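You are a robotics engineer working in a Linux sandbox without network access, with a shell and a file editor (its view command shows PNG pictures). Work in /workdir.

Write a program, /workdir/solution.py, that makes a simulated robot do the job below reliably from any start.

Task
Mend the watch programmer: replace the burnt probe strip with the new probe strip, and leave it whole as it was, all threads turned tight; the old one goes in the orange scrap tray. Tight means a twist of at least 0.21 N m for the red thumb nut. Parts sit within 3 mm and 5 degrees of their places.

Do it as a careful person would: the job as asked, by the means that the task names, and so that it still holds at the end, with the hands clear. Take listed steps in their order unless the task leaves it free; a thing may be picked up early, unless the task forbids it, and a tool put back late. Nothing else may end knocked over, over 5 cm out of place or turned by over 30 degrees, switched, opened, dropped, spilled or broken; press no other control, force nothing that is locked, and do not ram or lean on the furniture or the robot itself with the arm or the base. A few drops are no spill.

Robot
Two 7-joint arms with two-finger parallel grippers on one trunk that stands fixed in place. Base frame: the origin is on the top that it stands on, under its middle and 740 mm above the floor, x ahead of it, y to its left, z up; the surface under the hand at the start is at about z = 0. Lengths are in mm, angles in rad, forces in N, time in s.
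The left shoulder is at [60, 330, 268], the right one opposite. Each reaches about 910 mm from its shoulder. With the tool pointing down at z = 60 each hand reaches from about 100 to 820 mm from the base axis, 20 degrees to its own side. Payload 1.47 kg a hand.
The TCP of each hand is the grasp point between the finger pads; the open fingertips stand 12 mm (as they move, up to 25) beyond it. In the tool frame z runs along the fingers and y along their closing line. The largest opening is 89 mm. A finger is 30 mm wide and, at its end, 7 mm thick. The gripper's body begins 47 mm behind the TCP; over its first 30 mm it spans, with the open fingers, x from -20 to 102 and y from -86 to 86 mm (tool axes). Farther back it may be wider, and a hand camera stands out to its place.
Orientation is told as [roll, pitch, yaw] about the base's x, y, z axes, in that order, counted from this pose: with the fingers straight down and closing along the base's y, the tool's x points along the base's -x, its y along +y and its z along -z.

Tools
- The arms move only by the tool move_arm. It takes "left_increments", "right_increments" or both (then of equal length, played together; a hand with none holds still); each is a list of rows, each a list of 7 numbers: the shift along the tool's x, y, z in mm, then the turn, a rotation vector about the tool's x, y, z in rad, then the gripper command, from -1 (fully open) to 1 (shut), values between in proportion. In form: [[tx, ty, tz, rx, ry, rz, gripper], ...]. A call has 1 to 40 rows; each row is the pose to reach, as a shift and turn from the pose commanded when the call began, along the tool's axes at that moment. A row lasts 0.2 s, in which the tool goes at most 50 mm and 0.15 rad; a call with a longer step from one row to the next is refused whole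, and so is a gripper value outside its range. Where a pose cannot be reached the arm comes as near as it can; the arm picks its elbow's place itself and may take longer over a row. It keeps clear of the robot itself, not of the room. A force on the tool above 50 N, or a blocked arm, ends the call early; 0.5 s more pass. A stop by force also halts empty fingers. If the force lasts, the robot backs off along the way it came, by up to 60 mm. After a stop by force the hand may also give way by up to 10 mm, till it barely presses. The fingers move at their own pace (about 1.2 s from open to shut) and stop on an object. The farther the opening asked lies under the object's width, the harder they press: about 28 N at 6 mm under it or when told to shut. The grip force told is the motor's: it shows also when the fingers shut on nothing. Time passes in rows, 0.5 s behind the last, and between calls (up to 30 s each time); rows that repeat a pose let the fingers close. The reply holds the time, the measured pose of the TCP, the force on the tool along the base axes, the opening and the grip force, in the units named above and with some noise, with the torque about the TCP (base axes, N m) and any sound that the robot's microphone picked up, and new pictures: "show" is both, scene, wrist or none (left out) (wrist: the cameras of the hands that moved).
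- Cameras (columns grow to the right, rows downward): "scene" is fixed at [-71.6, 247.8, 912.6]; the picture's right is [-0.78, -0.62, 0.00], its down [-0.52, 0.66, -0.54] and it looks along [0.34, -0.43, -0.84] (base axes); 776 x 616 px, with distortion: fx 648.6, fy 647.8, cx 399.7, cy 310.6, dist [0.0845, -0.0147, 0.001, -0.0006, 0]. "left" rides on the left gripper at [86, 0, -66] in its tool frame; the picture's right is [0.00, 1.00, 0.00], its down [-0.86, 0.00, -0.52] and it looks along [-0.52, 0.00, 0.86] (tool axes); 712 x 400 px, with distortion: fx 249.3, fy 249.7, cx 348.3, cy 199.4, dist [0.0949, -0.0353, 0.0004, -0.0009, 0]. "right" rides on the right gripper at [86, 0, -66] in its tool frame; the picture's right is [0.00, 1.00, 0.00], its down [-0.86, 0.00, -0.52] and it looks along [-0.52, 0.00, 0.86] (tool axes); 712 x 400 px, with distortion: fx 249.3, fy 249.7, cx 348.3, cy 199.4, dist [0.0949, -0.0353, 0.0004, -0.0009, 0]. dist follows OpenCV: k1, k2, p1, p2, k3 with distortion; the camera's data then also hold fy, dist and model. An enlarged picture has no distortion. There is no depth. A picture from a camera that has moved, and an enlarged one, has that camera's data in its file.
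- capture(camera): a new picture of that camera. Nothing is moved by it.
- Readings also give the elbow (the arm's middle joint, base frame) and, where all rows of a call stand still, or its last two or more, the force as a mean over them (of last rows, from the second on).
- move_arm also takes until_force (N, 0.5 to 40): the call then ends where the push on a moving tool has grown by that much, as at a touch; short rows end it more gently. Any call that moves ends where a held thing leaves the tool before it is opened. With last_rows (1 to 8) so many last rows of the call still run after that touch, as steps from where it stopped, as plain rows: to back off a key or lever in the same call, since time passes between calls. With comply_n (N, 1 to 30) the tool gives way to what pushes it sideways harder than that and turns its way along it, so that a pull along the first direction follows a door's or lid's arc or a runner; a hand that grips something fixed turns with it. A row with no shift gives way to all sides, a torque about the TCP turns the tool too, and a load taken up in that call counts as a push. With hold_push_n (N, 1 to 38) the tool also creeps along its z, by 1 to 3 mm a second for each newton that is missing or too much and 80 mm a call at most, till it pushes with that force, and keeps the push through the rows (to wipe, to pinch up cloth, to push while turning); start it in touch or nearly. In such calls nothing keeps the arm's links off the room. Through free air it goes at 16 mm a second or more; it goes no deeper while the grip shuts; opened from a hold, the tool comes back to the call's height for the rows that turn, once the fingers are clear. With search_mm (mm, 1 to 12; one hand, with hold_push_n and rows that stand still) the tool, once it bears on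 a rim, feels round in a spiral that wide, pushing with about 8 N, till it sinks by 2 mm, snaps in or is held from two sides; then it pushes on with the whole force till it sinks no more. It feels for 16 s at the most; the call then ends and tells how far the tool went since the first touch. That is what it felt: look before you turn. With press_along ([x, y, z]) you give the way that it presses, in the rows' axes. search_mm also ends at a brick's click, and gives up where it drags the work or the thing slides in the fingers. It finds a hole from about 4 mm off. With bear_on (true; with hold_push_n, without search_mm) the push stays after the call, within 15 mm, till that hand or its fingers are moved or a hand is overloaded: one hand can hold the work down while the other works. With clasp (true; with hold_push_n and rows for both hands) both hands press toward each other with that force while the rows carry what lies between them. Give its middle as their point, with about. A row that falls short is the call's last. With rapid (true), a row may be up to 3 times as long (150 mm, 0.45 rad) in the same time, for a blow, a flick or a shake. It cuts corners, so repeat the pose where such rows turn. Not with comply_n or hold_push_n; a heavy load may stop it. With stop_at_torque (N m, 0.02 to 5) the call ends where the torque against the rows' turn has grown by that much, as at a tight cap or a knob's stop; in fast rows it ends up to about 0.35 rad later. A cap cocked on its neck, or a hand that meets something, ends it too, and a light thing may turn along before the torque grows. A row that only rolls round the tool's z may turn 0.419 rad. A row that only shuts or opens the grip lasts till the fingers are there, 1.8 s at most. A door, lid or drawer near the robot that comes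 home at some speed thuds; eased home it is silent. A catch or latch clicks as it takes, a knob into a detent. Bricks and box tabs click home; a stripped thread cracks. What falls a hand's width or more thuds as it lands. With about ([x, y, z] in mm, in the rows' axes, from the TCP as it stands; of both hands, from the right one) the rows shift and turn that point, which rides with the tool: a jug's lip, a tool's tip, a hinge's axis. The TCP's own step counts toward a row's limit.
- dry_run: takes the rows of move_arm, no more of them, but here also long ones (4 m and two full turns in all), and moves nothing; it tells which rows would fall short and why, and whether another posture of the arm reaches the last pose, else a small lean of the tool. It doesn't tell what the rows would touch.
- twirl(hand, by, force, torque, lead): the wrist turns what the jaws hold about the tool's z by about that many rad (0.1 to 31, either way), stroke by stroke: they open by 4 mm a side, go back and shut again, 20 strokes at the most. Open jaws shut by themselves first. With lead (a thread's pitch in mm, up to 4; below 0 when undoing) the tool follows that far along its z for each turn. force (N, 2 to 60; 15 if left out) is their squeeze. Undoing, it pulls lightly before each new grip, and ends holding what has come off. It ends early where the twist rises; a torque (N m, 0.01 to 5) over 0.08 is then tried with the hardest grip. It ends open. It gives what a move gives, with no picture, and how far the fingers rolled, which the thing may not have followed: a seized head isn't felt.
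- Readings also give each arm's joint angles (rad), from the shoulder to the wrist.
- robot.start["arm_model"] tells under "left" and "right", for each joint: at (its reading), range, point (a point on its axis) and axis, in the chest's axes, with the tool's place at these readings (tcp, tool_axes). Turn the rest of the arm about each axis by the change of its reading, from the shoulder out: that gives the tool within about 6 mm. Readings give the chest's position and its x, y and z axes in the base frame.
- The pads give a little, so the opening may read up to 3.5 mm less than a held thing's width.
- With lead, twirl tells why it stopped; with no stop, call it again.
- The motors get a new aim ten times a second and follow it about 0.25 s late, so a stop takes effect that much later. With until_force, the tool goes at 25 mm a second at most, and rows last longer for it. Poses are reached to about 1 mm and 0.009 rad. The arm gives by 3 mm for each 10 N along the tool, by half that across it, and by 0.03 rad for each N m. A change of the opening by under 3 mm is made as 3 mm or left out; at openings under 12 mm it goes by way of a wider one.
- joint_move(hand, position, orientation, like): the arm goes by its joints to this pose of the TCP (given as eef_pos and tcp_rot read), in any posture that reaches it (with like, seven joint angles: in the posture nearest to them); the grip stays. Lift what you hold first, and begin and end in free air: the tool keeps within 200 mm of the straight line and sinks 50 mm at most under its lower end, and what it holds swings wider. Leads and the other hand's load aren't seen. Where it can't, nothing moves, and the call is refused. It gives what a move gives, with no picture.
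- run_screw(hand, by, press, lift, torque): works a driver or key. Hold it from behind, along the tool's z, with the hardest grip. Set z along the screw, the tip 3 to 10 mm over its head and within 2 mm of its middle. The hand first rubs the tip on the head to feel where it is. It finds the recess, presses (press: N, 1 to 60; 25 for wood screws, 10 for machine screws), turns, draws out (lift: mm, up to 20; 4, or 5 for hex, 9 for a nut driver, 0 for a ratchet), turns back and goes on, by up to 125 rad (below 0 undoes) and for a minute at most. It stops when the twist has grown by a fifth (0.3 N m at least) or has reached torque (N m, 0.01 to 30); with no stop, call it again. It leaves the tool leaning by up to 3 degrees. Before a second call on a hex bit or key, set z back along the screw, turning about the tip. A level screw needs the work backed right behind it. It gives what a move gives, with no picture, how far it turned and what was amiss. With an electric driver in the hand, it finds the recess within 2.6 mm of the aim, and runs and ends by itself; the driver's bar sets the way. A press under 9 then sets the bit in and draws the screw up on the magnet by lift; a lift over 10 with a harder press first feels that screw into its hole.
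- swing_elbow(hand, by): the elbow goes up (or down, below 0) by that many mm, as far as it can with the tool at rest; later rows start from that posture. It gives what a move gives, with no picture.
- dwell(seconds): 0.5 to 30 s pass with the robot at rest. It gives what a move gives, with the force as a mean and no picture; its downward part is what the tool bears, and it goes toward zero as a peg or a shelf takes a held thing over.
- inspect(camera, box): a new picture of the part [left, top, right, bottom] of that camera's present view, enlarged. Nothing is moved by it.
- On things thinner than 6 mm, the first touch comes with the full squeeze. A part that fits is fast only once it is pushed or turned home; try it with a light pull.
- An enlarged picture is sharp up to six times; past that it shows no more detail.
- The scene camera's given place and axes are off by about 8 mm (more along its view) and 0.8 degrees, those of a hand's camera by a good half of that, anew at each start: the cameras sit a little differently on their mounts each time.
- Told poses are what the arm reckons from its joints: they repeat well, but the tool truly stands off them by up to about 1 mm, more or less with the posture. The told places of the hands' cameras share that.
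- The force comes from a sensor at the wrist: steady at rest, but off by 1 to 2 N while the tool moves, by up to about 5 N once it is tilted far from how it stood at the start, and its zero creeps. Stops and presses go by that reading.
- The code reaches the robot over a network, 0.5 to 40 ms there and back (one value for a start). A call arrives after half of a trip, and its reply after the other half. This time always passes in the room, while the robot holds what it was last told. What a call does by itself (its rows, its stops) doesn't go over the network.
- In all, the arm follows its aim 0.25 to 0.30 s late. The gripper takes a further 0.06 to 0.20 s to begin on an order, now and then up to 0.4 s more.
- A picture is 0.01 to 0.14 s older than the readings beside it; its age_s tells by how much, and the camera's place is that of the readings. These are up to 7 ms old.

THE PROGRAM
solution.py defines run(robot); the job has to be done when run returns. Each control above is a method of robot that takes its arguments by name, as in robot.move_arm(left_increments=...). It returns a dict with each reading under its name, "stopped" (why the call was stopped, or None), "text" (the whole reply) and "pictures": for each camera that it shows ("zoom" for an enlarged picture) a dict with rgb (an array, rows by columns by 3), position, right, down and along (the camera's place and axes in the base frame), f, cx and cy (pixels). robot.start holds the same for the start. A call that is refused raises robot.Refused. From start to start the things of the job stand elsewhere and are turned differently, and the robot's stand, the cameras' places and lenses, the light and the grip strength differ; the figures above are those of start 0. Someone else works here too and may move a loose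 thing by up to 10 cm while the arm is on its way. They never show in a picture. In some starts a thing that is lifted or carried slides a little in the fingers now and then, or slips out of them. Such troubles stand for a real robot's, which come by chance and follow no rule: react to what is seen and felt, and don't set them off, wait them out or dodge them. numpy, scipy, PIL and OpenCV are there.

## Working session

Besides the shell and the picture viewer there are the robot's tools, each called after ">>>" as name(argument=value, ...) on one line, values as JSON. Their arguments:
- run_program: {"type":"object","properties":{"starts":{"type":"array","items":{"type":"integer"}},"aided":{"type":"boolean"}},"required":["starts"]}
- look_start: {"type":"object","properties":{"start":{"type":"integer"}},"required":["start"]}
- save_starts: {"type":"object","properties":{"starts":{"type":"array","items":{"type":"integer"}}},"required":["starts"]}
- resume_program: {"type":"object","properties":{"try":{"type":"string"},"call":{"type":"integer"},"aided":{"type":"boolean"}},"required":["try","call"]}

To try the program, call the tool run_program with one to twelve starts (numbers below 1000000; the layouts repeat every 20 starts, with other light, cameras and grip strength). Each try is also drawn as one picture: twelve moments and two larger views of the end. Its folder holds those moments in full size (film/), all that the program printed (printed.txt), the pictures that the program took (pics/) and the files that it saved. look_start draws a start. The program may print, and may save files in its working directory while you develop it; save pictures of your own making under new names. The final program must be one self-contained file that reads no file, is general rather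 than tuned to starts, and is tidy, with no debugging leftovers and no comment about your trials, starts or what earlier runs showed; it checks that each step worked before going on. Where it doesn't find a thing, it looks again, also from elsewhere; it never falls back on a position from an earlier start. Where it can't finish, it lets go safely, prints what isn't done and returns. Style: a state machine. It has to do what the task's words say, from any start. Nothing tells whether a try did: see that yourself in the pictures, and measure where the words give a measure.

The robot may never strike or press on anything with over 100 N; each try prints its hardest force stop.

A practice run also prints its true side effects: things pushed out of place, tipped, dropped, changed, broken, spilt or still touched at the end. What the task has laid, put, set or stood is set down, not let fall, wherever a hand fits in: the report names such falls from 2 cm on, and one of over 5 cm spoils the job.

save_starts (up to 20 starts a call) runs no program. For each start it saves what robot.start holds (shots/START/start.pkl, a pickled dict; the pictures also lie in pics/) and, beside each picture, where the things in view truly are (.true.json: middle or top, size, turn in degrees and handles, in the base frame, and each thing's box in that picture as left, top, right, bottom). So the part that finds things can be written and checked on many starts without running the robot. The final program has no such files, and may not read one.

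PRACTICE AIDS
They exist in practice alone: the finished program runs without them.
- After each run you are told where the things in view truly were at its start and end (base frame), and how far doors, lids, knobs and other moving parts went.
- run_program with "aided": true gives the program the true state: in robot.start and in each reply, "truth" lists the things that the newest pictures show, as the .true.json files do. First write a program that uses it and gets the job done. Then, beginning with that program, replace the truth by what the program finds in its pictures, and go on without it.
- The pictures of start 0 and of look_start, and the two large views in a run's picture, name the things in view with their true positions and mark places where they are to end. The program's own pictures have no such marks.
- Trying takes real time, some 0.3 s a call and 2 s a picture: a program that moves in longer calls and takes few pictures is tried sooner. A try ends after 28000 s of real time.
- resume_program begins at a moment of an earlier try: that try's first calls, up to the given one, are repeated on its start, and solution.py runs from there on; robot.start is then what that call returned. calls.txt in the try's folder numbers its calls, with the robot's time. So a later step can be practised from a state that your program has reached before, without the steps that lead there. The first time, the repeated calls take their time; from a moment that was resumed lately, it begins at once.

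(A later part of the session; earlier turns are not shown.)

```bash
cd /workdir && sed -n 300,602p src/70_job.py
```

```text
    def stroke_window(self, arm):
        """The middle of the best range of rolls for turning the nut on its stud, and what it costs."""
        middles, seat = np.linspace(-0.8, 0.8, 9), self.seat_for(arm)
        costs = [self.room.strain(arm, np.array([self.at_stud(arm, seat, middle + roll)
                                                 for roll in np.linspace(-STROKE / 2, STROKE / 2, 9)]),
                                  self.part.opening, self.room.fixtures()).max() for middle in middles]
        return middles[np.argmin(costs)], min(costs)

    @staticmethod
    def at_stud(arm, nut, roll):
        return downward(*nut[:2, 3], nut[2, 3] + NUT.grip_height, arm.bearing(nut) + roll)

    def grips(self, arm, target):
        """The ways to hold the part on its way to the target: its pose in the tool's frame, and what that costs."""
        pose = self.pose_for(arm)
        if self.on_stud(pose):
            roll, cost = self.stroke_window(arm)
            return [(inverse(self.at_stud(arm, pose, roll - self.sense() * STROKE / 2)) @ pose, cost)]
        ways = self.tipped_grips(arm) if self.part.lean else self.upright_grips(target)
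        place = self.room.place_under(pose)
        at = None if place is Place.SEAT and self.part.place is not Place.SEAT else place
        obstacles = self.room.fixtures() + self.room.things(self.part, at)
        strains = self.room.strain(arm, np.array([pose @ way for way, _ in ways]), self.part.opening, obstacles)
        return [(inverse(way), cost + strain) for (way, cost), strain in zip(ways, strains)]

    def has_grip(self):
        return any(np.isfinite(cost) for arm in self.arms for _, cost in self.grips(arm, Place.TABLE))

    def upright_grips(self, target):
        """The tool's poses on a part that stands on its foot, each with its cost.

        To get it out of a tight spot, a long part may be taken far from its middle; but not the loaded plate.
        """
        kind, places = self.part.kind, self.part.kind.grip_places
        if not kind.is_small and (self.is_askew() or self.part.place is target):
            places = [x for x in kind.places_round(0) if kind is not PLATE or abs(x) <= 40]
        return [(downward(0, 0, kind.grip_height, side) @ shift(x), 0.4 * rank)
                for side in (NUT_SIDES if kind is NUT else (0, np.pi)) for rank, x in enumerate(places)]

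    def tipped_grips(self, arm):
        """The same for a part that has tipped over. Best are the grips with which it can be righted."""
        kind, lean = self.part.kind, self.part.lean
        if kind.is_small:
            sides = [0] if lean < HEAD_DOWN else NUT_SIDES if kind is NUT else np.arange(4) * np.pi / 2
            plain = itertools.product(np.arange(24) * np.pi / 12, (0, 7, -7))
            return ([(spin(z=side) @ pitched(PITCH_RANGE[0]), 0) for side in sides]
                    + [(spin(z=side) @ shift(x) @ pitched(0), 5 + abs(x)) for side, x in plain])
        height = max(apply(kind.lie(lean), kind.size[2] / 2 * UP)[2] + OVERHAND, 26)
        faces_away = {side: arm.mirror * np.sin(lean) * np.cos(side) > 0.5 for side in (0, np.pi)}
        return [(downward(0, 0, height, side) @ shift(x), 0.4 * rank + 4 * faces_away[side])
                for side in faces_away for rank, x in enumerate(kind.places_round(HANDS_APART / 2))]

    def goals(self, arm, held, start, target):
        """Poses of the part at the target, and what each costs the arm with the part held like this."""
        room, kind = self.room, self.part.kind
        if target is Place.TABLE:
            poses, costs = room.parking(arm, self.part, held, start)
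            return [(poses[k], costs[k]) for k in np.argsort(costs)[:40:4]]
        home = raised(room.tray, TRAY_FLOOR) if target is Place.TRAY else self.seat_for(arm)
        if kind is NUT:
            roll, cost = self.stroke_window(arm)
            return [(flat(*home[:3, 3], heading(self.at_stud(arm, home, roll + STROKE / 2) @ held)), cost)]
        poses = [home @ spin(z=2 * np.pi * k / kind.symmetry) for k in range(kind.symmetry)]
        obstacles = room.fixtures() + room.things(self.part, target)
        return list(zip(poses, room.strain(arm, np.array(poses) @ inverse(held), self.part.opening, obstacles)))

    def choose(self, grips, target):
        """Settle on the one of these grips (arm, held, cost, tool pose) that has the best way to the target."""
        part, best = self.part, np.inf
        options = [(cost + more, arm, held, tool, goal) for arm, held, cost, tool in grips
                   for goal, more in self.goals(arm, held, tool, target) if np.isfinite(more)]
        for cost, arm, held, tool, goal in sorted(options, key=lambda option: option[0]):
            balls = np.vstack([hand_balls(part.kind.size[1]), load_balls(part.kind, held)])
            if cost < best and (way := self.room.route(arm, tool, goal @ inverse(held), balls, part)):
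                if cost + way[0] < best:
                    best, self.arm, self.held, self.goal, self.target = cost + way[0], arm, held, goal, target
        return best < np.inf

    def choose_anew(self, target):
        """With the part in hand, settle on a goal at the target."""
        return self.choose([(self.arm, self.held, 0, self.arm.aim)], target)

    def choose_grip(self, target):
        """Settle on the arm, the grip and the goal at the target. Tells whether there are any."""
        grips = [(arm, held, cost + 0.3 * (arm is not self.arm), self.pose_for(arm) @ inverse(held))
                 for arm in self.arms for held, cost in self.grips(arm, target) if np.isfinite(cost)]
        grips.sort(key=lambda grip: grip[2])
        return self.choose(grips[:4] if target is Place.TABLE else grips, target)

    def plan(self):
        """A part goes by the table if it lies askew, or if no arm reaches both it and its place."""
        self.plans += 1
        target = Place.TABLE if self.is_askew() and self.steps[0].place is Place.SEAT else self.steps[0].place
        if self.choose_grip(target) or self.choose_grip(Place.TABLE):
            return State.SIGHT
        if self.part.place is not Place.SEAT:
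            return State.MAKE_ROOM
        raise Setback(f"no hand can take the {self.part.name} to its place")

    # ------------------------------------------------------------ seeing the part

    def hover(self, tool):
        """Where the hand looks from at a part that it grips with this pose: if it can, so that it sees both ends."""
        kind = self.part.kind
        above = raised(downward(*tool[:3, 3], heading(tool)), 50 if kind.is_small else 95)
        best = self.easiest([above @ shift(max(kind.size[0] / 2 - 96 + self.held[0, 3], 0)), above], reluctance=5)
        return above if best is None else best

    def look_twice(self):
        """The hand's view from where it is, and one from a step aside, which gives depth."""
        arm = self.arm
        views = [arm.look()]
        aside = self.easiest([arm.aim @ shift(*step) for step in ((0, 60, -10), (0, -60, -10), (-50, 0, -10))])
        if aside is not None:
            arm.glide(aside, rest=1)
            views.append(arm.look())
        return views

    def locate(self, views, guess, reach=0):
        """The part near the guess in a hand's views, or within reach of it by its colour; None if it isn't there.

        One view can't tell how high the part lies, so it is taken to lie as high as the guess.
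        """
        kind, room, guesses, depth = self.part.kind, self.room, [guess], len(views) > 1
        if reach:
            score, spot = kind.blot.find(views, Chart.around(guess, reach + kind.size[0] / 2),
                                         blinds=room.blinds(self.part, Place.TRAY))
            if score > 0.3 and (apart(spot, guess) > 10 or abs(spot[:3, 0] @ guess[:3, 1]) > 0.06):
                guesses.append(levelled(facing_like(spot, guess), TRAY_FLOOR * (room.place_under(spot) is Place.TRAY)))
        fits = []
        for each in guesses:
            if self.on_stud(each):
                spans, freedom = (1.5, 1.5, 3 * depth, 0, 0, 0), (0.7, 0.7, 3 * depth, 0, 0, 0.1)
            elif each[2, 3] > TRAY_FLOOR + 2:
                spans = (3, 3, 4.5 * depth, 0, 0.035 * depth, 0.012)
                freedom = (2, 2, 3 * depth, 0.02 * depth, 0.02 * depth, 0.02)
            else:
                spans, freedom = (12, 7.5, 0, 0, 0, 0.06 * (kind is not NUT)), (3, 3, 0, 0, 0, 0.1)
            fits.append(fit(kind, each, views, spans, freedom))
        pose, share = max(fits, key=lambda pair: pair[1])
        return pose if share > max(GOOD_FIT - 0.03 * self.setbacks, 0.45) else None

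    def note(self, pose):
        """Keep the part's pose, and the place that it is in with that pose."""
        part, room = self.part, self.room
        place, feet = room.place_under(pose), apply(pose, part.kind.underside)
        floor = TRAY_FLOOR * (place is Place.TRAY)
        is_flat = feet[:, 2].max() < floor + 6 and tilt(pose) < 0.15
        off = apply(inverse(self.seat_for(self.arm)) @ pose, part.kind.ends)
        if place is Place.SEAT or np.abs(off.mean(0)).max() < 5:
            place = Place.SEAT
            print("   off", off.round(1).tolist())
            is_low = off[:, 2].max() < (NEST_PLAY[2] if part.carrier else 4)
            is_in = is_low and not part.lean and max(abs(off[:, 0].mean()), *np.abs(off[:, 1])) < 3
        elif place is Place.TRAY and self.steps[0].place is Place.TRAY:
            is_in = np.all(np.abs(apply(inverse(room.tray), feet)) < (120, 50, 25))
        else:
            is_in = is_flat and not part.lean
        part.pose, part.place = levelled(pose, floor) if is_flat else pose, place if is_in else None

    def sight(self):
        """Look at the part from above the planned grip."""
        arm, part = self.arm, self.part
        guess = self.pose_for(arm)
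        self.travel(self.hover(guess @ inverse(self.held)))
        if self.is_askew():
            return State.PICK_UP
        pose = self.locate([arm.look()], guess, 130 * (self.room.place_under(guess) is not Place.SEAT))
        if pose is None:
            raise Setback(f"the {part.name} isn't where it was")
        if self.on_stud(pose):
            pose = frame(pose[:3, 3], guess[:3, :3])
        self.note(pose)
        return State.NEXT if apart(pose, guess) > 12 or abs(wrap(heading(pose) - heading(guess))) > 0.2 else State.GRASP

    # ------------------------------------------------------------ taking it

    def approach(self):
        """Bring the open fingers to just above the part. Gives the tool's pose for the grip."""
        arm, tool = self.arm, self.part.pose @ inverse(self.held)
        arm.try_out([raised(tool, 30), tool])
        arm.opening = self.part.opening
        arm.glide(tool @ shift(z=-45))
        arm.settle(tool @ shift(z=-22))
        return tool

    def pick_up(self):
        """Take a part that lies askew. A small one that has tipped over is turned toward upright on its way."""
        arm, part, tool = self.arm, self.part, self.approach()
        arm.glide(tool, step=3.5, until_force=6)
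        if arm.pose[2, 3] > tool[2, 3] + 7:
            raise Setback(f"the fingers meet something beside the {part.name}")
        arm.grip(NEARLY_SHUT)
        if not NEARLY_SHUT + 3 < arm.width < part.kind.size[1] + 10:
            raise Setback(f"the fingers don't have the {part.name}")
        self.held, self.clarity, self.holding = inverse(arm.pose) @ part.pose, 0.0, True
        if part.kind.is_small and part.lean and tool[2, 0] < -0.1:
            self.held = inverse(pitched(min(part.lean + PITCH_RANGE[0], PITCH_RANGE[1])))
            if not self.choose_anew(Place.TABLE):
                raise Setback(f"there is no room to right the {part.name}")
        return State.LIFT

    def make_room(self):
        """Where no hand gets a grip on a part, have a neighbour taken out of the way, or push the part into the open."""
        part, room = self.part, self.room
        with supposing(room.neighbours(part, 45), pose=None):
            is_hemmed_in = self.has_grip()
        if is_hemmed_in or not self.best_push():
            for self.part in [each for each in room.neighbours(part, 110) if (part, each) not in self.cleared]:
                if self.choose_grip(Place.TABLE):
                    self.cleared.add((part, self.part))
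                    room.taken.append((part, (part.pose, *part.kind.box, 50)))
                    self.part.is_in_the_way = True
                    self.steps.insert(0, Step(self.part, Place.TABLE))
                    return State.NEXT
        self.part = part
        return State.PUSH

    def best_push(self):
        """The best push after which a hand can take the part: the arm, and the tool's first and last pose; or None."""
        ways = [(*way, arm) for arm in self.arms for way in self.room.pushes(arm, self.part)]
        for _, start, end, stance, arm in sorted(ways, key=lambda way: way[0]):
            with supposing([self.part], pose=stance):
                if self.has_grip():
                    return arm, start, end
        return None

    def push(self):
        """Push the part into the open with the shut fingers. The hand may lean, to get behind it."""
        if not (way := self.best_push()):
            raise Setback(f"no hand gets at the {self.part.name}")
        self.arm, start, end = way
        arm = self.arm
        self.travel(erect(start))
        arm.try_out([raised(start, 110), start, end])
        arm.grip(0)
        arm.glide(raised(start, 110), step=25)
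        arm.settle(raised(start, 30))
        is_stopped = arm.glide(start, step=3, until_force=4)
        if not is_stopped:
            arm.glide(end, step=5, until_force=8)
            self.part.pose = shift(*(arm.pose - start)[:2, 3]) @ self.part.pose
            arm.follow(line(arm.aim, start, step=4)[:2])
        arm.glide(raised(arm.aim, 110), step=10)
        arm.glide(erect(arm.aim), step=25)
        arm.grip(self.part.opening)
        if is_stopped:
            arm.beyond.append(start)
            raise Setback(f"the fingers meet something beside the {self.part.name}")
        return State.FIND

    def turn_over(self):
        """Hand a long part that has tipped over to the other arm, which takes it a quarter turn farther round."""
        giver, taker, part = self.arm, self.room.other(self.arm), self.part
        body = self.held @ part.kind.lie(part.lean)
        along, _, depth = apply(body, part.kind.size[2] / 2 * UP)
        grip = shift(HANDS_APART * np.sign(along), 0, depth) @ spin(x=-giver.mirror * np.pi / 2) @ shift(z=-OVERHAND)
        stances = {lean: inverse(grip) @ body @ inverse(part.kind.lie(lean)) for lean in QUARTER_LEANS}
        lean = max(stances, key=lambda each: tilt(stances[each]))
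        offer = self.room.meeting(giver, grip, load_balls(part.kind, body), part)
        self.travel(offer)
        taker.opening = part.kind.breadth(lean) + 22
        try:
            self.steer(taker, offer @ grip @ shift(z=-STAND_OFF))
            taker.settle(giver.pose @ grip @ shift(z=-50))
            if taker.glide(giver.pose @ grip, step=4, until_force=7):
                raise Setback(f"the {taker.side} fingers meet the {part.name}")
            taker.grip(NEARLY_SHUT)
            if not NEARLY_SHUT + 3 < taker.width < part.kind.breadth(lean) + 3:
                raise Setback(f"the {taker.side} fingers don't get the {part.name}")
            self.arm, self.held, part.lean = taker, stances[lean], lean
        finally:
            free = self.room.other(self.arm)
            free.grip(free.width + 22)
            free.glide(free.aim @ shift(z=-STAND_OFF), step=25)
        if not self.choose_anew(Place.TABLE):
            raise Setback(f"there is no room to lay the {part.name} down")
        return State.CARRY

    def grasp(self):
        arm, part, kind, tool = self.arm, self.part, self.part.kind, self.approach()
        pose = self.locate([arm.look()], part.pose)
        if pose is None or apart(pose, part.pose) > 4:
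            raise Setback(f"the {part.name} is no longer under the hand")
        if arm.glide(tool, step=3.5, until_force=7) and arm.pose[2, 3] > tool[2, 3] + 2:
            raise Setback(f"the fingers meet something beside the {part.name}")
        arm.grip(kind.squeeze)
        if not kind.is_between(arm.width):
            raise Setback(f"the fingers don't have the {part.name}")
        if self.on_stud(part.pose) and self.sense() == DO_UP:
            return State.TIGHTEN
        self.learn_hold()
        if self.on_stud(part.pose):
            return State.UNSCREW
        self.holding, part.place = True, None
        return State.LIFT

    def learn_hold(self):
        """See how the part sits in the fingers while it still rests, as its height and pitch are known then."""
        arm, kind = self.arm, self.part.kind
        views, guess = [arm.look()], self.held.copy()
        guess[[0, 2], 3] = (inverse(arm.pose) @ self.part.pose)[[0, 2], 3]
        pose, _ = fit(kind, arm.pose @ guess, views, (0, 0, 0, 0, 0, 0) if kind is not NUT else (3, 3, 0, 0, 0, 0),
```

```bash
cd /workdir && cat src/60_planning.py
```

```text
# ---------------------------------------------------------------- room to move in

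CARRY_FLOOR = 24.0
MARGIN = 9.0
POINT = np.zeros((1, 4))       # a ball of no size
PITCH_RANGE = (-0.25, 1.15)    # of a hand at the table
BASE_BOX, TRAY_BOX = ((-140, -55, 0), (140, 55, 35)), ((-130, -60, 0), (130, 60, 34))
HANDS_APART, STAND_OFF = 80.0, 120.0    # in a hand-over: along the part, and before they meet
OVERHAND = 18.0                         # how far the TCP is from the middle of a long part that has tipped over


def hand_balls(opening):
    """The hand as balls (x, y, z, radius) in the tool's frame."""
    half, tip = opening / 2, finger_length(opening)
    one_side = [(-7, half + 4, tip - 6, 6), (7, half + 4, tip - 6, 6), (0, half + 9, tip - 26, 16),
                (0, half + 16, -30, 22), (0, half + 18, -66, 24), (0, 35, -100, 42)]
    middle = [(84, 0, -68, 24), (55, 0, -95, 28), (0, 0, -70, 24), (0, 0, -150, 52), (0, 0, -210, 70), (0, 0, -270, 90)]
    return np.array(one_side + [(x, -y, z, r) for x, y, z, r in one_side] + middle, float)


def pitched(angle):
    """A tool pose that has a small part on the table between its pads, pitched by the angle with the camera rising."""
    height = 2 + 25 * np.cos(angle) + 15 * abs(np.sin(angle))
    return shift(-16 * np.sin(angle), 0, height) @ spin(x=np.pi) @ spin(y=angle)


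def erect(pose):
    """The pose with the fingers down, above the low things, from which the tool swings over a leaning pose."""
    return downward(*(pose @ shift(z=-WRIST))[:2, 3], 170, heading(pose))


def pushers():
    """The poses of a shut hand that pushes along x with its fingertips just over the origin, and their costs."""
    leans = [(0, 0)] + list(itertools.product((0.25, 0.5), np.arange(8) * np.pi / 4))
    corners = [(x, y, 0) for x in (-15, 15) for y in (-7, 7)]
    poses, costs = [], []
    for (lean, toward), roll, aside in itertools.product(leans, np.arange(4) * np.pi / 2, (0, 7, -7, 14, -14)):
        tip = spin(-lean * np.sin(toward), lean * np.cos(toward)) @ downward(0, 0, 0, roll)
        poses.append(shift(0, aside, 5 - apply(tip, corners)[:, 2].min()) @ tip @ shift(z=-finger_length(0)))
        costs.append(4 * lean + abs(aside) / 4)
    return np.array(poses), np.array(costs)


def load_balls(kind, held):
    points = apply(held, kind.underside)
    return np.column_stack([points, np.zeros(len(points))])


def clearance(poses, balls, obstacles):
    """For each pose, the least gap between the balls and the obstacles (pose, low, high, rounding)."""
    centres = (poses[:, :3, :3] @ balls[:, :3].T + poses[:, :3, 3:]).transpose(1, 0, 2).astype(np.float32)
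    gaps = np.full(centres.shape[1:], np.inf, np.float32)
    for pose, low, high, rounding in obstacles:
        back = inverse(pose @ shift(*np.add(low, high) / 2)).astype(np.float32)
        local = np.tensordot(back[:3, :3], centres, 1) + back[:3, 3, None, None]
        outside = np.maximum(np.abs(local) - np.subtract(high, low).astype(np.float32)[:, None, None] / 2, 0)
        gaps = np.minimum(gaps, np.sqrt((outside ** 2).sum(0)) - rounding)
    return (gaps - balls[:, 3]).min(1)


def lowest_free(poses, floor, balls, obstacles):
    """How far each pose has to be raised, from floor on, for the balls to clear the obstacles; infinite if in vain."""
    need = np.full(len(poses), np.inf)
    for z in np.r_[np.arange(floor, floor + 130, 6.0), np.arange(floor + 130, 420, 20.0)]:
        left = np.flatnonzero(np.isinf(need))
        if len(left):
            need[left[clearance(raised(poses[left], z), balls, obstacles) > MARGIN]] = z
    return need


def leeway(arm, poses):
    """How much nearer to its own base the arm could bring its hand, at the height of these poses."""
    reach = np.linalg.norm((poses @ shift(z=-WRIST))[:, :2, 3] - arm.base, axis=1)
    return reach - np.interp(poses[:, 2, 3], (25, 60, 120), (185, 172, 155))


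class Room:
    """What stands on the table, and which poses and ways are good for the arms."""

    def __init__(self, arms, parts):
        self.arms, self.parts = arms, parts
        self.device = self.tray = self.leaflet = None
        self.chart = Chart()
        self.bare = self.inland = None
        self.walls = []
        self.taken = []      # boxes on the table, each with the only part that may still be put there

    def other(self, arm):
        return self.arms[arm is self.arms[0]]

    def place_under(self, pose):
        for place, centre, half in ((Place.SEAT, self.device, (139, 54)), (Place.TRAY, self.tray, (130, 60))):
            if np.all(np.abs((inverse(centre) @ pose)[:2, 3]) < half):
                return place
        return Place.TABLE

    def map_table(self, views):
        """Note how far each cell is from anything that isn't bare table, and from the table's outline."""
        bare = np.any([self.chart.paint(view, brown, 0) > 0.5 for view in views], 0)
        bare = ndimage.binary_opening(ndimage.binary_closing(bare, border_value=1), iterations=3)
        labels, _ = ndimage.label(bare)
        table = labels == np.bincount(labels[bare]).argmax()
        outline = cv2.fillConvexPoly(np.zeros(bare.shape, np.uint8),
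                                     cv2.convexHull(cv2.findNonZero(table.astype(np.uint8))), 1)
        self.bare, self.inland = (ndimage.distance_transform_edt(mask) * self.chart.cell for mask in (table, outline))
        right, back, _ = np.percentile(apply(inverse(self.device), self.chart.points[table]), 99.8, axis=0)
        self.walls = [(self.device, low, np.add(low, 4000), 0) for low in ((right, -2000, -2000), (-2000, back, -2000))]

    def fixtures(self):
        """The leaflet, the camera stand, the arms' columns and the walls behind and to the right of the table."""
        half = LEAFLET_WIDTH / 2 + 6
        boxes = [(self.leaflet @ spin(x=LEAFLET_LEAN), (-half, 0, -170), (half, LEAFLET_SLOPE + 10, 0), 5),
                 (frame(), (0, 0, 0), (0, 0, 700), 48), (frame(), (0, 0, 150), (0, 0, 200), 70)]
        for arm in self.arms:
            boxes += [(shift(*arm.base), (0, 0, 0), (0, 0, 300), 48), (shift(*arm.base), (0, 0, 270), (0, 0, 300), 85)]
        return boxes + self.walls

    def things(self, but=None, at=None):
        """The low things, but for one part and for what makes up the place that the hand is at."""
        passed = [but]
        if at is Place.SEAT and but.carrier:
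            passed, at = [but, but.carrier], None
        elif at in (Place.SEAT, Place.TRAY):
            passed += [part for part in self.parts if part.place is at]
        boxes = [(part.pose, *part.kind.box, 0) for part in self.parts if part not in passed and part.pose is not None]
        if at is not Place.SEAT:
            boxes += [(self.device, *BASE_BOX, 0), (self.device, (-160, -9, 0), (160, 9, 9), 0)]
            boxes += [(self.device, (x - 9, -9, 0), (x + 9, 9, STUD_TOP), 0) for x in (-STUD_X, STUD_X)]
        return boxes + (hollow(self.tray, *TRAY_BOX, 3) if at is Place.TRAY else [(self.tray, *TRAY_BOX, 0)])

    def blinds(self, but=None, at=None):
        return [box[:3] for box in self.fixtures()[:1] + self.walls + self.things(but, at)]

    def volume(self, centre, views, part):
        """The space round a place that a part is sought in. Others of its kind are hidden from the views."""
        bodies = [(each.pose @ each.kind.lie(each.lean), each.kind) for each in self.parts
                  if each is not part and each.pose is not None]
        for view in views:
            view.blinds += [(pose, *kind.box) for pose, kind in bodies if kind is part.kind]
        others = self.fixtures() + [(pose, *solid) for pose, kind in bodies for solid in kind.shape.solids]
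        return Volume(centre, views, others + [(self.device, *BASE_BOX)] + hollow(self.tray, *TRAY_BOX, 10),
                      others + hollow(self.device, *BASE_BOX, 2) + hollow(self.tray, *TRAY_BOX, 17))

    def nooks(self, part):
        """The ways that a long part may lie tight along the programmer's base: stances and leans."""
        return [(self.device @ shift(x, side * (57 + part.kind.breadth(lean) / 2)), lean)
                for x in range(-96, 97, 48) for side in (-1, 1) for lean in QUARTER_LEANS]

    def likelihood(self, kind, stance, lean):
        """How well a way to lie agrees with what is under the part."""
        feet = apply(stance, kind.underside)
        on_base = is_within(feet * (1, 1, 0) + UP, [(self.device, (-134, -50, 0), (134, 50, 35))])
        gaps = feet[:, 2] - 35 * on_base
        is_sunk, is_afloat = gaps.min() < -4 - 0.3 * np.ptp(feet[:, 2]), gaps.min() > 6 and not on_base.any()
        return (0.8 if lean else 1.0) * (0.3 if is_sunk else 0.6 if is_afloat else 1.0)

    def is_by_wall(self, arm):
        return clearance(shift(*arm.base)[None], POINT, self.walls).item() < UPPER_ARM + 110

    def cramp(self, arm, poses):
        """How near the elbow comes to a wall, or the hand to the other shoulder: from 0 for clear to 1 for touching.

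        With the hand close to the arm's base, the elbow has to stand aside.
        """
        from_wall = clearance(arm.elbow(poses), POINT, self.walls) - 130 * ramp(leeway(arm, poses), 40, 10)
        from_shoulder = np.linalg.norm((poses @ shift(z=-90))[:, :3, 3] - np.r_[self.other(arm).base, SHOULDER], axis=1)
        return np.maximum(ramp(from_wall, 160, 115), ramp(from_shoulder, 220, 195))

    def strain(self, arm, poses, opening, obstacles):
        """How awkward each pose is for the arm; infinite where it is out of reach or the hand has no room."""
        places = (poses @ shift(z=-WRIST))[:, :2, 3]
        other = self.other(arm)
        reach, roll = np.linalg.norm(places - arm.base, axis=1), np.abs(arm.roll(poses))
        from_other, from_stand = np.linalg.norm(places - other.base, axis=1), np.linalg.norm(places, axis=1)
        gap, cramp, spare = clearance(poses, hand_balls(opening), obstacles), self.cramp(arm, poses), leeway(arm, poses)
        cost = (4 * ramp(spare, 85, -10) ** 2 + 3 * ramp(reach, 480, 700) ** 2 + 2 * ramp(roll, 1.5, 2.7) ** 2
                + 4 * ramp(from_other, 290, 160) ** 2 + 3 * ramp(from_stand, 190, 110) ** 2 + 3 * ramp(gap, 25, 0) ** 2)
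        for pose in arm.beyond:
            is_near = np.linalg.norm(poses[:, :3, 3] - pose[:3, 3], axis=1) < 60
            cost += 6 * (is_near & (poses[:, :2, 1] @ pose[:2, 1] > 0.8))
        possible = ((spare > 0) & (reach < 700) & (roll < 2.7) & (places[:, 0] > 60) & (from_other > 160)
                    & (from_stand > 110) & (gap > 1) & (cramp < 1))
        return np.where(possible, cost + 3 * cramp, np.inf)

    def route(self, arm, start, goal, balls, but=None):
        """The lowest and shortest way from start to goal: what it costs, and its waypoints. None if there is none."""
        rolls, chord = (arm.roll(start), arm.roll(goal)), (goal - start)[:2, 3]
        shares = np.linspace(0, 1, int(max(apart(start, goal) / 22, abs(rolls[1] - rolls[0]) / 0.14)) + 2)
        ways = []
        for bulge, delay in itertools.product((0, -0.2, 0.2, -0.45, 0.45), (1.0, 2.5, 0.4)):
            spokes = (start[:2, 3] - arm.base + np.outer(shares, chord)
                      + np.outer(bulge * np.sin(np.pi * shares), (-chord[1], chord[0])))
            reach = np.linalg.norm(spokes, axis=1)
            least, most = (np.interp(shares, (0, 0.3, 0.7, 1), (reach[0], limit, limit, reach[-1]))
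                           for limit in (225, 600))
            spokes *= (np.clip(reach, least, most) / reach)[:, None]
            azimuths = np.arctan2(spokes[:, 1], spokes[:, 0]) + rolls[0] + (rolls[1] - rolls[0]) * shares ** delay
            ways.append([downward(*place, 0, azimuth) for place, azimuth in zip(arm.base + spokes, azimuths)])
        ways, depth = np.array(ways), (balls[:, 2] + balls[:, 3]).max()
        floor = np.interp(shares, (0, 1), (start[2, 3], goal[2, 3])) if but is None else goal[2, 3] * (shares == 1)
        fixtures = [(*box[:3], box[3] + min(clearance(np.array([start, goal]), balls, [box]).min() - MARGIN - 2, 0))
                    for box in self.fixtures()]    # the way may be as close to them as its ends are
        need = lowest_free(ways.reshape(-1, 4, 4), CARRY_FLOOR + depth, balls, fixtures + self.things(but))
        need = ndimage.maximum_filter1d(need.reshape(len(ways), -1), 3, axis=1)
        need = np.maximum(need, np.maximum(floor, min(start[2, 3], goal[2, 3])))
        ways[:, :, 2, 3] = np.minimum(np.maximum.accumulate(need, 1), np.maximum.accumulate(need[:, ::-1], 1)[:, ::-1])
        is_even = np.linalg.norm(np.diff(ways[:, :, :2, 3], axis=1), axis=2).max(1) < 60
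        ways = ways[np.isfinite(need).all(1) & is_even]
        if not len(ways):
            return None
        strides = sum(lever * np.linalg.norm(np.diff(ways[:, :, :3, column], axis=1), axis=2)
                      for column, lever in ((3, 1), (0, 75)))
        costs = (strides * (ways[:, 1:, 2, 3] - depth + 30)).sum(1) / 20000
        costs += [self.cramp(arm, way).sum() for way in ways]
        return costs.min(), [*ways[costs.argmin()], goal]

    def parking(self, arm, part, held, start):
        """Poses of the part on bare table with room round it, and what each costs from the tool's start."""
        places = self.chart.points[::4, ::4].reshape(-1, 3)
        places = places[(self.chart.at(self.bare, places) > 30) & (self.chart.at(self.inland, places) > 90)
                        & (np.linalg.norm(places - start[:3, 3], axis=1) < 480)]
        poses = np.repeat([spin(z=heading(self.device) + yaw) for yaw in np.arange(16) * np.pi / 8], len(places), 0)
        poses[:, :3, 3] = np.tile(places, (16, 1))
        load = load_balls(part.kind, frame())
        feet = np.einsum("nij,mj->nmi", poses[:, :3, :3], load[:, :3]) + poses[:, None, :3, 3]
        poses = poses[self.chart.at(self.bare, feet).min(1) > 14]
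        obstacles = self.fixtures() + self.things(part) + [box for owner, box in self.taken if owner is not part]
        gaps = clearance(poses, load, obstacles)
        poses, gaps = poses[gaps > 26], gaps[gaps > 26]
        tools = poses @ inverse(held)
        way = np.linalg.norm(tools[:, :2, 3] - start[:2, 3], axis=1) + 80 * np.abs(arm.roll(tools) - arm.roll(start))
        behind = apply(inverse(self.leaflet), poses[:, :3, 3])[:, 1]
        cost = self.strain(arm, tools, part.opening, obstacles) + ramp(gaps, 50, 25) + 3 * ramp(behind, -60, 60)
        if part.kind.is_small and part.lean:
            cost += self.strain(arm, poses @ pitched(PITCH_RANGE[0]), part.opening, obstacles) + np.abs(arm.roll(poses))
        elif not part.lean and abs(held[0, 3]) > 16:    # next time it is to be taken by its middle
            middles = [poses @ downward(0, 0, part.kind.grip_height, side) for side in (0, np.pi)]
            cost += np.min([self.strain(arm, each, part.opening, obstacles) for each in middles], 0)
        return poses, cost + way / 250

    def neighbours(self, part, within):
        """The loose parts that lie close by this one, the closest first."""
        feet = np.array([part.pose @ shift(*point) for point in part.kind.underside])
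        gaps = {each: clearance(feet, POINT, [(each.pose, *each.kind.box, 0)]).min() for each in self.parts
                if each is not part and each.pose is not None and each.place in (Place.TABLE, None)}
        return sorted((each for each in gaps if gaps[each] < within), key=gaps.get)

    def pushes(self, arm, part):
        """The ways to push a part into the open: what each costs, the tool's first and last pose, and the part's."""
        kind, stance, breadth = part.kind, part.pose, part.kind.breadth(part.lean)
        things, (hands, extras) = self.fixtures() + self.things(part, Place.TRAY), pushers()
        beside = [box for box in things if apply(box[0], box[2])[2] > stance[2, 3] + 4 or box[1][2] < 0]
        feet = np.array([stance @ shift(x, y * breadth / kind.size[1], 5) for x, y, _ in kind.underside])
        for direction in np.linspace(0, 2 * np.pi, 12 if kind.is_small else 4, endpoint=False):
            along, depth = heading(stance) + direction, breadth if abs(np.sin(direction)) > 0.7 else kind.size[0]
            starts = levelled(stance @ spin(z=direction) @ shift(-depth / 2 - 26), stance[2, 3]) @ hands
            shoves = np.array([shift(far * np.cos(along), far * np.sin(along)) for far in range(0, 200, 25)])
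            gaps = np.array([np.minimum(clearance(shove @ feet, POINT, beside), 40) for shove in shoves])
            is_free = ((gaps.min(1) > min(gaps[0].min() - 3, 8))
                       & (self.chart.at(self.inland, (shoves @ stance)[:, :3, 3]) > 20))
            costs = self.strain(arm, np.array([erect(start) for start in starts]), 0, things)
            for k, shove in enumerate(shoves):
                if k and not is_free[k - 1]:
                    break
                tools = shove @ starts
                costs = np.where(leeway(arm, tools) > 25, np.maximum(costs, self.strain(arm, tools, 0, things)), np.inf)
                best = (costs + extras).argmin()
                if k > 1 and np.isfinite(costs[best]):
                    cost = costs[best] + extras[best] + k / 2 - gaps[k - 1].mean() / 2
                    yield cost, starts[best], tools[best], shoves[k - 1] @ stance

    def meeting(self, giver, grip, load, part):
        """The giver's pose for a hand-over between the arms, where grip is the taker's pose in its tool's frame.

        Both tools tilt alike, each with its wrist toward its own arm.
        """
        obstacles = self.fixtures() + self.things(part)
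        offers = np.array([flat(x, 0, z, 0) @ spin(x=np.pi + giver.mirror * np.pi / 4)
                           for x in (340, 400, 460) for z in range(100, 400, 40)])
        offers = offers[clearance(offers, load, obstacles) > 30]
        cost = offers[:, 2, 3] / 100 + sum(self.strain(arm, poses @ shift(z=back), WIDE_OPEN, obstacles)
                                           for arm, poses in ((giver, offers), (self.other(giver), offers @ grip))
                                           for back in (0, -STAND_OFF))
        if np.isinf(cost.min()):
            raise OutOfReach("there is no room for a hand-over")
        return offers[cost.argmin()]
```

```bash
cd /workdir && cat src/50_arm.py src/45_parts.py
```

```text
# ---------------------------------------------------------------- arms

SHOULDER, UPPER_ARM, FOREARM = 268.0, 297.0, 351.0
WRIST, WRIST_OFFSET = 250.0, 76.0    # behind the TCP, and aside from the tool's axis


def line(start, end, step=45.0, angle=0.14):
    """Poses from start to end, evenly spaced."""
    way = inverse(start) @ end
    six = np.r_[way[:3, 3], rotvec(way[:3, :3])]
    count = int(np.ceil(max(np.linalg.norm(six[:3]) / step, np.linalg.norm(six[3:]) / angle, 1e-6)))
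    return [start @ nudge(six * (k + 1) / count) for k in range(count)]


def finger_length(opening):
    """How far the fingertips stand beyond the TCP."""
    return np.interp(opening, (30, 40, 55, 70, 89), (25, 24.2, 21.7, 18.5, 12))


class Arm:
    """One arm with its gripper and camera. pose is where it is, aim where it was told to be."""

    ROWS = 40
    GIVE = 0.35     # mm for each N along the tool

    def __init__(self, robot, side):
        model = robot.start["arm_model"][side]
        self.robot, self.side = robot, side
        self.base = np.add(model["point"][0], robot.start["chest position"])[:2]
        self.mirror = np.sign(model["axis"][0][2])
        self.camera = Camera()
        self.opening = WIDE_OPEN
        self.beyond = []    # poses that it fell short of
        self.read(robot.start)
        self.aim = self.pose
        first = View(robot.start["pictures"][side], self.camera)
        self.mount = inverse(self.pose) @ first.told

    def read(self, reply):
        def reading(name):
            return np.array(reply[f"{self.side}_{name}"], float)

        self.pose = frame(reading("eef_pos"), Rotation.from_euler("xyz", reading("tcp_rot")).as_matrix() @ TOOL_AT_ZERO)
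        self.force = reading("mean force" if f"{self.side}_mean force" in reply else "wrist_force")
        self.torque = reading("ft_torque")
        self.width = float(reading("grip_width"))
        self.is_wound_up = abs(reading("joint angles")[2]) > 1.5
        self.sway = apart(reading("elbow"), self.elbow(self.pose[None])[0])

    def bearing(self, poses):
        """The direction from the arm's base to these poses."""
        return np.arctan2(poses[..., 1, 3] - self.base[1], poses[..., 0, 3] - self.base[0])

    def roll(self, poses):
        """The turn of the last joint at these poses: zero with the camera facing away from the base."""
        return wrap(np.arctan2(poses[..., 1, 0], poses[..., 0, 0]) - self.bearing(poses))

    def elbow(self, poses):
        """These poses of the tool, moved to where the elbow is with them if it stands straight above the arm."""
        wrists = poses @ shift(z=-WRIST)
        out, up = np.linalg.norm(wrists[:, :2, 3] - self.base, axis=1) - WRIST_OFFSET, wrists[:, 2, 3] - SHOULDER
        span, bearing = np.hypot(out, up), self.bearing(wrists)
        cosine = (span ** 2 + UPPER_ARM ** 2 - FOREARM ** 2) / (2 * span * UPPER_ARM)
        rise = np.arctan2(up, out) + np.arccos(np.clip(cosine, -1, 1))
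        upper_arms = np.column_stack([np.cos(rise) * np.cos(bearing), np.cos(rise) * np.sin(bearing), np.sin(rise)])
        wrists[:, :3, 3] = np.r_[self.base, SHOULDER] + UPPER_ARM * upper_arms
        return wrists

    def rows(self, poses, openings):
        rows, last = [], np.zeros(3)
        for pose, opening in zip(poses, openings):
            way = inverse(self.aim) @ pose
            vector = rotvec(way[:3, :3])
            longer = vector * (1 - 2 * np.pi / max(np.linalg.norm(vector), 1e-9))
            last = min(vector, longer, key=lambda choice: np.linalg.norm(choice - last))
            rows.append(np.round([*way[:3, 3], *last, 1 - 2 * opening / WIDE_OPEN], 5).tolist())
        return {f"{self.side}_increments": rows}

    def follow(self, poses, openings=None, **stops):
        """Go through the poses, one a row. Tells whether one of the stops ended the move."""
        openings = openings or [self.opening] * len(poses)
        for first in range(0, len(poses), self.ROWS):
            batch = slice(first, first + self.ROWS)
            reply = self.robot.move_arm(**self.rows(poses[batch], openings[batch]), **stops)
            self.read(reply)
            self.aim, self.opening = poses[batch][-1], openings[batch][-1]
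            stopped, short = reply["stopped"], "out of reach" in reply["text"]
            if stopped or (short and np.abs(self.aim - self.pose).max() > 3):
                self.aim = self.pose
                if stopped and "left the tool" in stopped:
                    raise Slipped(f"it slipped out of the {self.side} hand")
                if stopped and stops and "blocked" not in stopped:
                    return True
                self.beyond.append(poses[-1])
                raise OutOfReach(stopped or f"the {self.side} arm falls short")
        return False

    def venture(self, poses, is_by_wall):
        """Go through the poses; where the arm falls short, come back the same way.

        The elbow sways aside as the tool rolls, so it is raised first, and by a wall again after each bit of roll.
        """
        trail = [self.aim] + poses
        bits = np.abs(np.diff(self.roll(np.array(trail)))).cumsum() // 0.6 * is_by_wall
        try:
            for bit in np.unique(bits):
                if self.sway > (40 if is_by_wall else 150):
                    self.read(self.robot.swing_elbow(hand=self.side, by=200))
                self.follow([pose for pose, own in zip(poses, bits) if own == bit])
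        except OutOfReach:
            last = int(np.argmin([np.linalg.norm((pose - self.pose)[:3] * (150, 150, 150, 1)) for pose in trail]))
            self.follow(line(self.aim, trail[last]) + trail[last::-1])
            raise

    def glide(self, goal, step=45.0, rest=0, **stops):
        return self.follow(line(self.aim, goal, step) + [goal] * rest, **stops)

    def settle(self, goal):
        """Go to a pose in free air, and take out what the arm falls short of it."""
        self.glide(goal, step=20, rest=1)
        for _ in range(2):
            miss = inverse(goal) @ self.pose
            if np.abs(miss[:2, 3]).max() < 0.35 and np.abs(rotvec(miss[:3, :3])).max() < 0.003:
                break
            self.aim = self.pose
            self.glide(goal, rest=1)

    def sink(self, level, step, force):
        """Go straight down to a level, past what only rubs, till something bears the tool up."""
        before = self.pose[2, 3]
        while before > level + 1 and self.glide(at_height(self.aim, level), step, until_force=force):
            if self.pose[2, 3] > before - 1:
                return
            before = self.pose[2, 3]

    def feel_in(self, push, reach):
        """Bear down and feel round in a spiral till the held thing sinks in."""
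        if not self.follow([self.aim] * 3, hold_push_n=push, search_mm=reach):
            self.aim = raised(self.pose, -self.GIVE * push)

    def feel_play(self, start, reach):
        """Lean the held thing to four sides against what it sits in. Gives the pose in the middle of its play."""
        middle = start
        for way in (shift(x=reach), shift(y=reach)):
            ends = []
            for side in (way, inverse(way)):
                self.glide(middle @ side, step=reach, rest=1)
                ends.append(inverse(middle) @ self.pose)
            middle = middle @ flat(*np.mean(ends, 0)[:2, 3], 0, np.mean([heading(end) for end in ends]))
        return middle

    def grip(self, opening):
        self.follow([self.aim], [opening])

    def jump(self, goal):
        """Go by the joints, into the posture with the elbow straight above the arm."""
        like = [self.mirror * self.bearing(goal), 0, 0, 2.0, 0, 1.2, -self.mirror * self.roll(goal)]
        orientation = Rotation.from_matrix(goal[:3, :3] @ TOOL_AT_ZERO).as_euler("xyz")
        reply = self.robot.joint_move(hand=self.side, position=goal[:3, 3].tolist(),
                                      orientation=orientation.tolist(), like=[float(angle) for angle in like])
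        self.read(reply)
        self.aim = self.pose if reply["stopped"] else goal
        if reply["stopped"]:
            raise Setback(reply["stopped"])

    def try_out(self, poses):
        """Make sure, without moving, that the arm can go through these poses."""
        if "fall short" in self.robot.dry_run(**self.rows(poses, [self.opening] * len(poses)))["text"]:
            self.beyond.append(poses[-1])
            raise OutOfReach(f"the {self.side} arm would fall short")

    def fingers(self):
        """The fingers as blinds for the hand's camera."""
        inner, tip = self.width / 2, finger_length(self.width) + 2
        boxes = [((-15, inner - 1, -60), (15, inner + 16, tip)), ((-13, inner + 10, -70), (13, inner + 32, tip - 42))]
        return [(pose, *box) for pose in (self.pose, self.pose @ spin(z=np.pi)) for box in boxes]

    def look(self):
        """A view from the hand's camera, with its place reckoned from the TCP's."""
        view = View(self.robot.capture(camera=self.side)["pictures"][self.side], self.camera, self.fingers())
        self.pose = frame(self.pose[:3, 3], view.told[:3, :3] @ self.mount[:3, :3].T)
        view.told = self.pose @ self.mount
        return view


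# ---------------------------------------------------------------- the parts

GOOD_FIT, FAIR_FIT = 0.6, 0.52    # shares of a part's edges that have to show
QUARTER_LEANS = np.arange(-1, 3) * np.pi / 2


def prism(length, width, radius, *levels):
    return np.vstack([rounded(length, width, radius, 0, z) for z in levels])


@dataclass
class Sketch:
    """A small part in two colours. Its layers are convex solids, each with how much it shows of both."""

    colours: tuple
    middle: float        # the height of its body's middle
    turns: tuple         # about its own axis, that make it look different
    rests: list          # how it is turned when it comes to rest with its top in sight
    from_above: list
    from_below: list

    def draw(self, view, pose, half):
        """Where it shows each colour, in a patch about its middle."""
        corner = view.project(apply(pose, self.middle * UP)) - half
        patch = np.zeros((2 * half + 1, 2 * half + 1, 2), np.uint8)
        for solid, shows in self.from_above if (inverse(pose) @ view.pose)[2, 3] > 0 else self.from_below:
            outline = cv2.convexHull(np.rint(16 * (view.project(apply(pose, solid)) - corner)).astype(np.int32))
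            cv2.fillConvexPoly(patch, outline, shows, cv2.LINE_8, 4)
        return np.moveaxis(patch, 2, 0).astype(np.float32)


KNOB, HUB, CASE = prism(27.6, 27.6, 13.8, 6.5, 19), prism(16, 16, 8, 0, 6.5), prism(33, 39, 8, 1, 10)
ON_HUB_AND_RIM = [spin(z=yaw) @ spin(y=0.73) for yaw in np.arange(10) * np.pi / 5]
EIGHTHS = np.arange(4) * np.pi / 4
NUT_SKETCH = Sketch((dark_red, brass), 13.0, (0,), [frame(), *ON_HUB_AND_RIM],
                    [(KNOB, (2, 0)), (prism(8, 8, 4, 19), (0, 0))],
                    [(KNOB, (2, 0)), (HUB, (0, 0)), (prism(16, 16, 8, 0), (0, 3)), (prism(7, 7, 3.5, 0), (0, 0))])
MODULE_SKETCH = Sketch((blue_or_black, black), 5.5, EIGHTHS, [spin(z=yaw) for yaw in EIGHTHS],
                       [(CASE, (1, 0)), (prism(*DISPLAY, 11), (1, 1))], [(CASE, (1, 0))])


@dataclass(eq=False)
class Kind:
    """What a kind of part looks like and how it is held."""

    shape: Shape
    blot: Blot
    size: tuple          # length, width, height
    grip_height: float   # of the TCP above its foot
    grip_places: tuple   # of the TCP along it, toward the camera; the best one first
    symmetry: int        # how many ways round it fits
    entry: float         # how far above its seat it meets the studs or the brackets
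    sketch: Sketch = None

    @property
    def is_small(self):
        return self.size[0] < WIDE_OPEN

    @property
    def squeeze(self):
        """The opening for a full grip; not narrower, so that empty fingers catch nothing else."""
        return self.size[1] - 8

    def is_between(self, opening):
        """Whether fingers that have shut to this opening have the part."""
        return -4 < opening - self.size[1] < 2.5

    @property
    def box(self):
        length, width, height = self.size
        return np.array([-length / 2, -width / 2, 0]), np.array([length / 2, width / 2, height])

    @property
    def ends(self):
        return np.array([(end * (self.size[0] / 2 - 15), 0, 0) for end in (-1, 1)])

    @property
    def underside(self):
        length, width, _ = self.size
        return np.array([(x, y, 0) for x in np.linspace(-length / 2, length / 2, int(length / 20) + 2)
                         for y in (-width / 2, 0, width / 2)])

    def places_round(self, best):
        """All places along it where the fingers can take it, the nearest to the best one first."""
        return sorted((x for x in range(-100, 101, 20) if abs(x) < self.size[0] / 2 - 20), key=lambda x: abs(x - best))

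    def breadth(self, lean):
        """What the fingers have to span when the part has tipped over by lean."""
        return self.size[2 if lean % np.pi and not self.is_small else 1]

    def lie(self, lean):
        """The pose of a part that has tipped over by lean, in its stance: a frame in the middle of its lowest side.

        A small part tips about the stance's y, a long one about its length.
        """
        length, width, height = self.size
        if not self.is_small:
            return shift(z=(width if lean % np.pi else height) / 2) @ spin(x=lean) @ shift(z=-height / 2)
        middle, sine, cosine = self.sketch.middle, np.sin(lean), np.cos(lean)
        rise = max((length / 2 - 1) * sine + (height - middle) * abs(cosine), 8 * sine + middle * cosine)
        return shift(z=rise) @ spin(y=lean) @ shift(z=-middle)


NUT = Kind(nut_shape(), Blot(red, 16, 26, 26), (30, 30, 19), 28.0, (0,), 7, 16.0, NUT_SKETCH)
MODULE = Kind(module_shape(), Blot(blue_or_black, 8, 33, 39), (33, 39, 11), 27.5, (0,), 2, 4.0, MODULE_SKETCH)
BAR = Kind(bar_shape(), Blot(not_brown, 14, 256, 26), (256, 24, 18), 30.0, (0, 12, -12), 1, 27.2)
PLATE = Kind(plate_shape(), Blot(not_brown, 8, 256, 54), (256, 54, 19), 22.5, (0, 8, -8), 1, 53.0)
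BARE_PLATE = replace(PLATE, shape=plate_shape(modules=False), size=(256, 54, 12))
STRIP = Kind(strip_shape(), Blot(green, 10, 190, 30), (190, 30, 20), 26.0, (0, 15, 30, 45, 60, -20, -40, -60), 2, 5.0)
BURNT_STRIP = replace(STRIP, shape=strip_shape(probes=False))


class Place(enum.Enum):
    SEAT = "in its seat"
    TABLE = "on the table"
    TRAY = "in the scrap tray"


@dataclass(eq=False)
class Part:
    name: str
    kind: Kind
    seat: np.ndarray         # in the frame of its carrier, or else of the programmer
    place: Place = None      # None while it is in none of them
    carrier: "Part" = None
    pose: np.ndarray = None  # its stance, if it has tipped over; None while it rides on its carrier
    lean: float = 0.0        # how far it has tipped over
    twist: float = 0.0       # what a nut has been turned up to
    is_in_the_way: bool = False

    @property
    def opening(self):
        return self.kind.breadth(self.lean) + 22

    @property
    def needs_turning_over(self):
        return self.lean and not self.kind.is_small and self.kind is not BURNT_STRIP


@contextlib.contextmanager
def supposing(parts, **values):
    """Let the parts have other values for a while, to see what could be done then."""
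    saved = [{name: getattr(part, name) for name in values} for part in parts]
    for part in parts:
        vars(part).update(values)
    try:
        yield
    finally:
        for part, before in zip(parts, saved):
            vars(part).update(before)


@dataclass
class Step:
    part: Part
    place: Place
    twist: float = 0.0       # to turn a seated nut up to
    slack: float = 0.0       # the angle to turn it back by after that

    @property
    def done(self):
        return self.part.place is self.place and self.part.twist >= self.twist and not self.part.is_in_the_way

    def __str__(self):
        return f"{self.part.name} " + (f"turned up to {self.twist} N m" if self.twist else self.place.value)


def fit(kind, guess, views, spans, freedom):
    """The pose of a part near the guess by its edges, and the share of them that fits."""
    phases = np.linspace(-1, 1, 6, endpoint=False) * np.pi / 7 if kind is NUT else [0]
    fits = [refine(kind.shape, vote(kind.shape, guess @ spin(z=phase), views, spans), views, freedom)
            for phase in phases]
    return max(fits, key=lambda pair: pair[1])


def calibrate(views, guess, camera):
    """Find a camera's error from its views of the whole programmer. Gives that one's pose and the share that fits."""
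    shape = whole_shape()
    seeds = []
    for view in views:
        rough = vote(shape, guess, [view], (27, 27, 21, 0, 0, 0.05), pitch=3)
        rough = vote(shape, rough, [view], (6, 6, 6, 0, 0, 0.025))
        seeds.append(refine(shape, rough, [view], (5, 5, 5, 0.015, 0.015, 0.02)))
    best = max(share for _, share in seeds)
    good = [k for k, (_, share) in enumerate(seeds) if share >= 0.85 * best]
    pose, _ = refine(shape, guess, [views[k] for k in good], (20, 20, 0, 0, 0, 0.05), (1, 1, 0.6), camera,
                     [seeds[k][0] for k in good])
    return refine(shape, pose, views, (3, 3, 0, 0, 0, 0.02), (1.5, 1, 0.6, 0.4, 0.4), camera)
```

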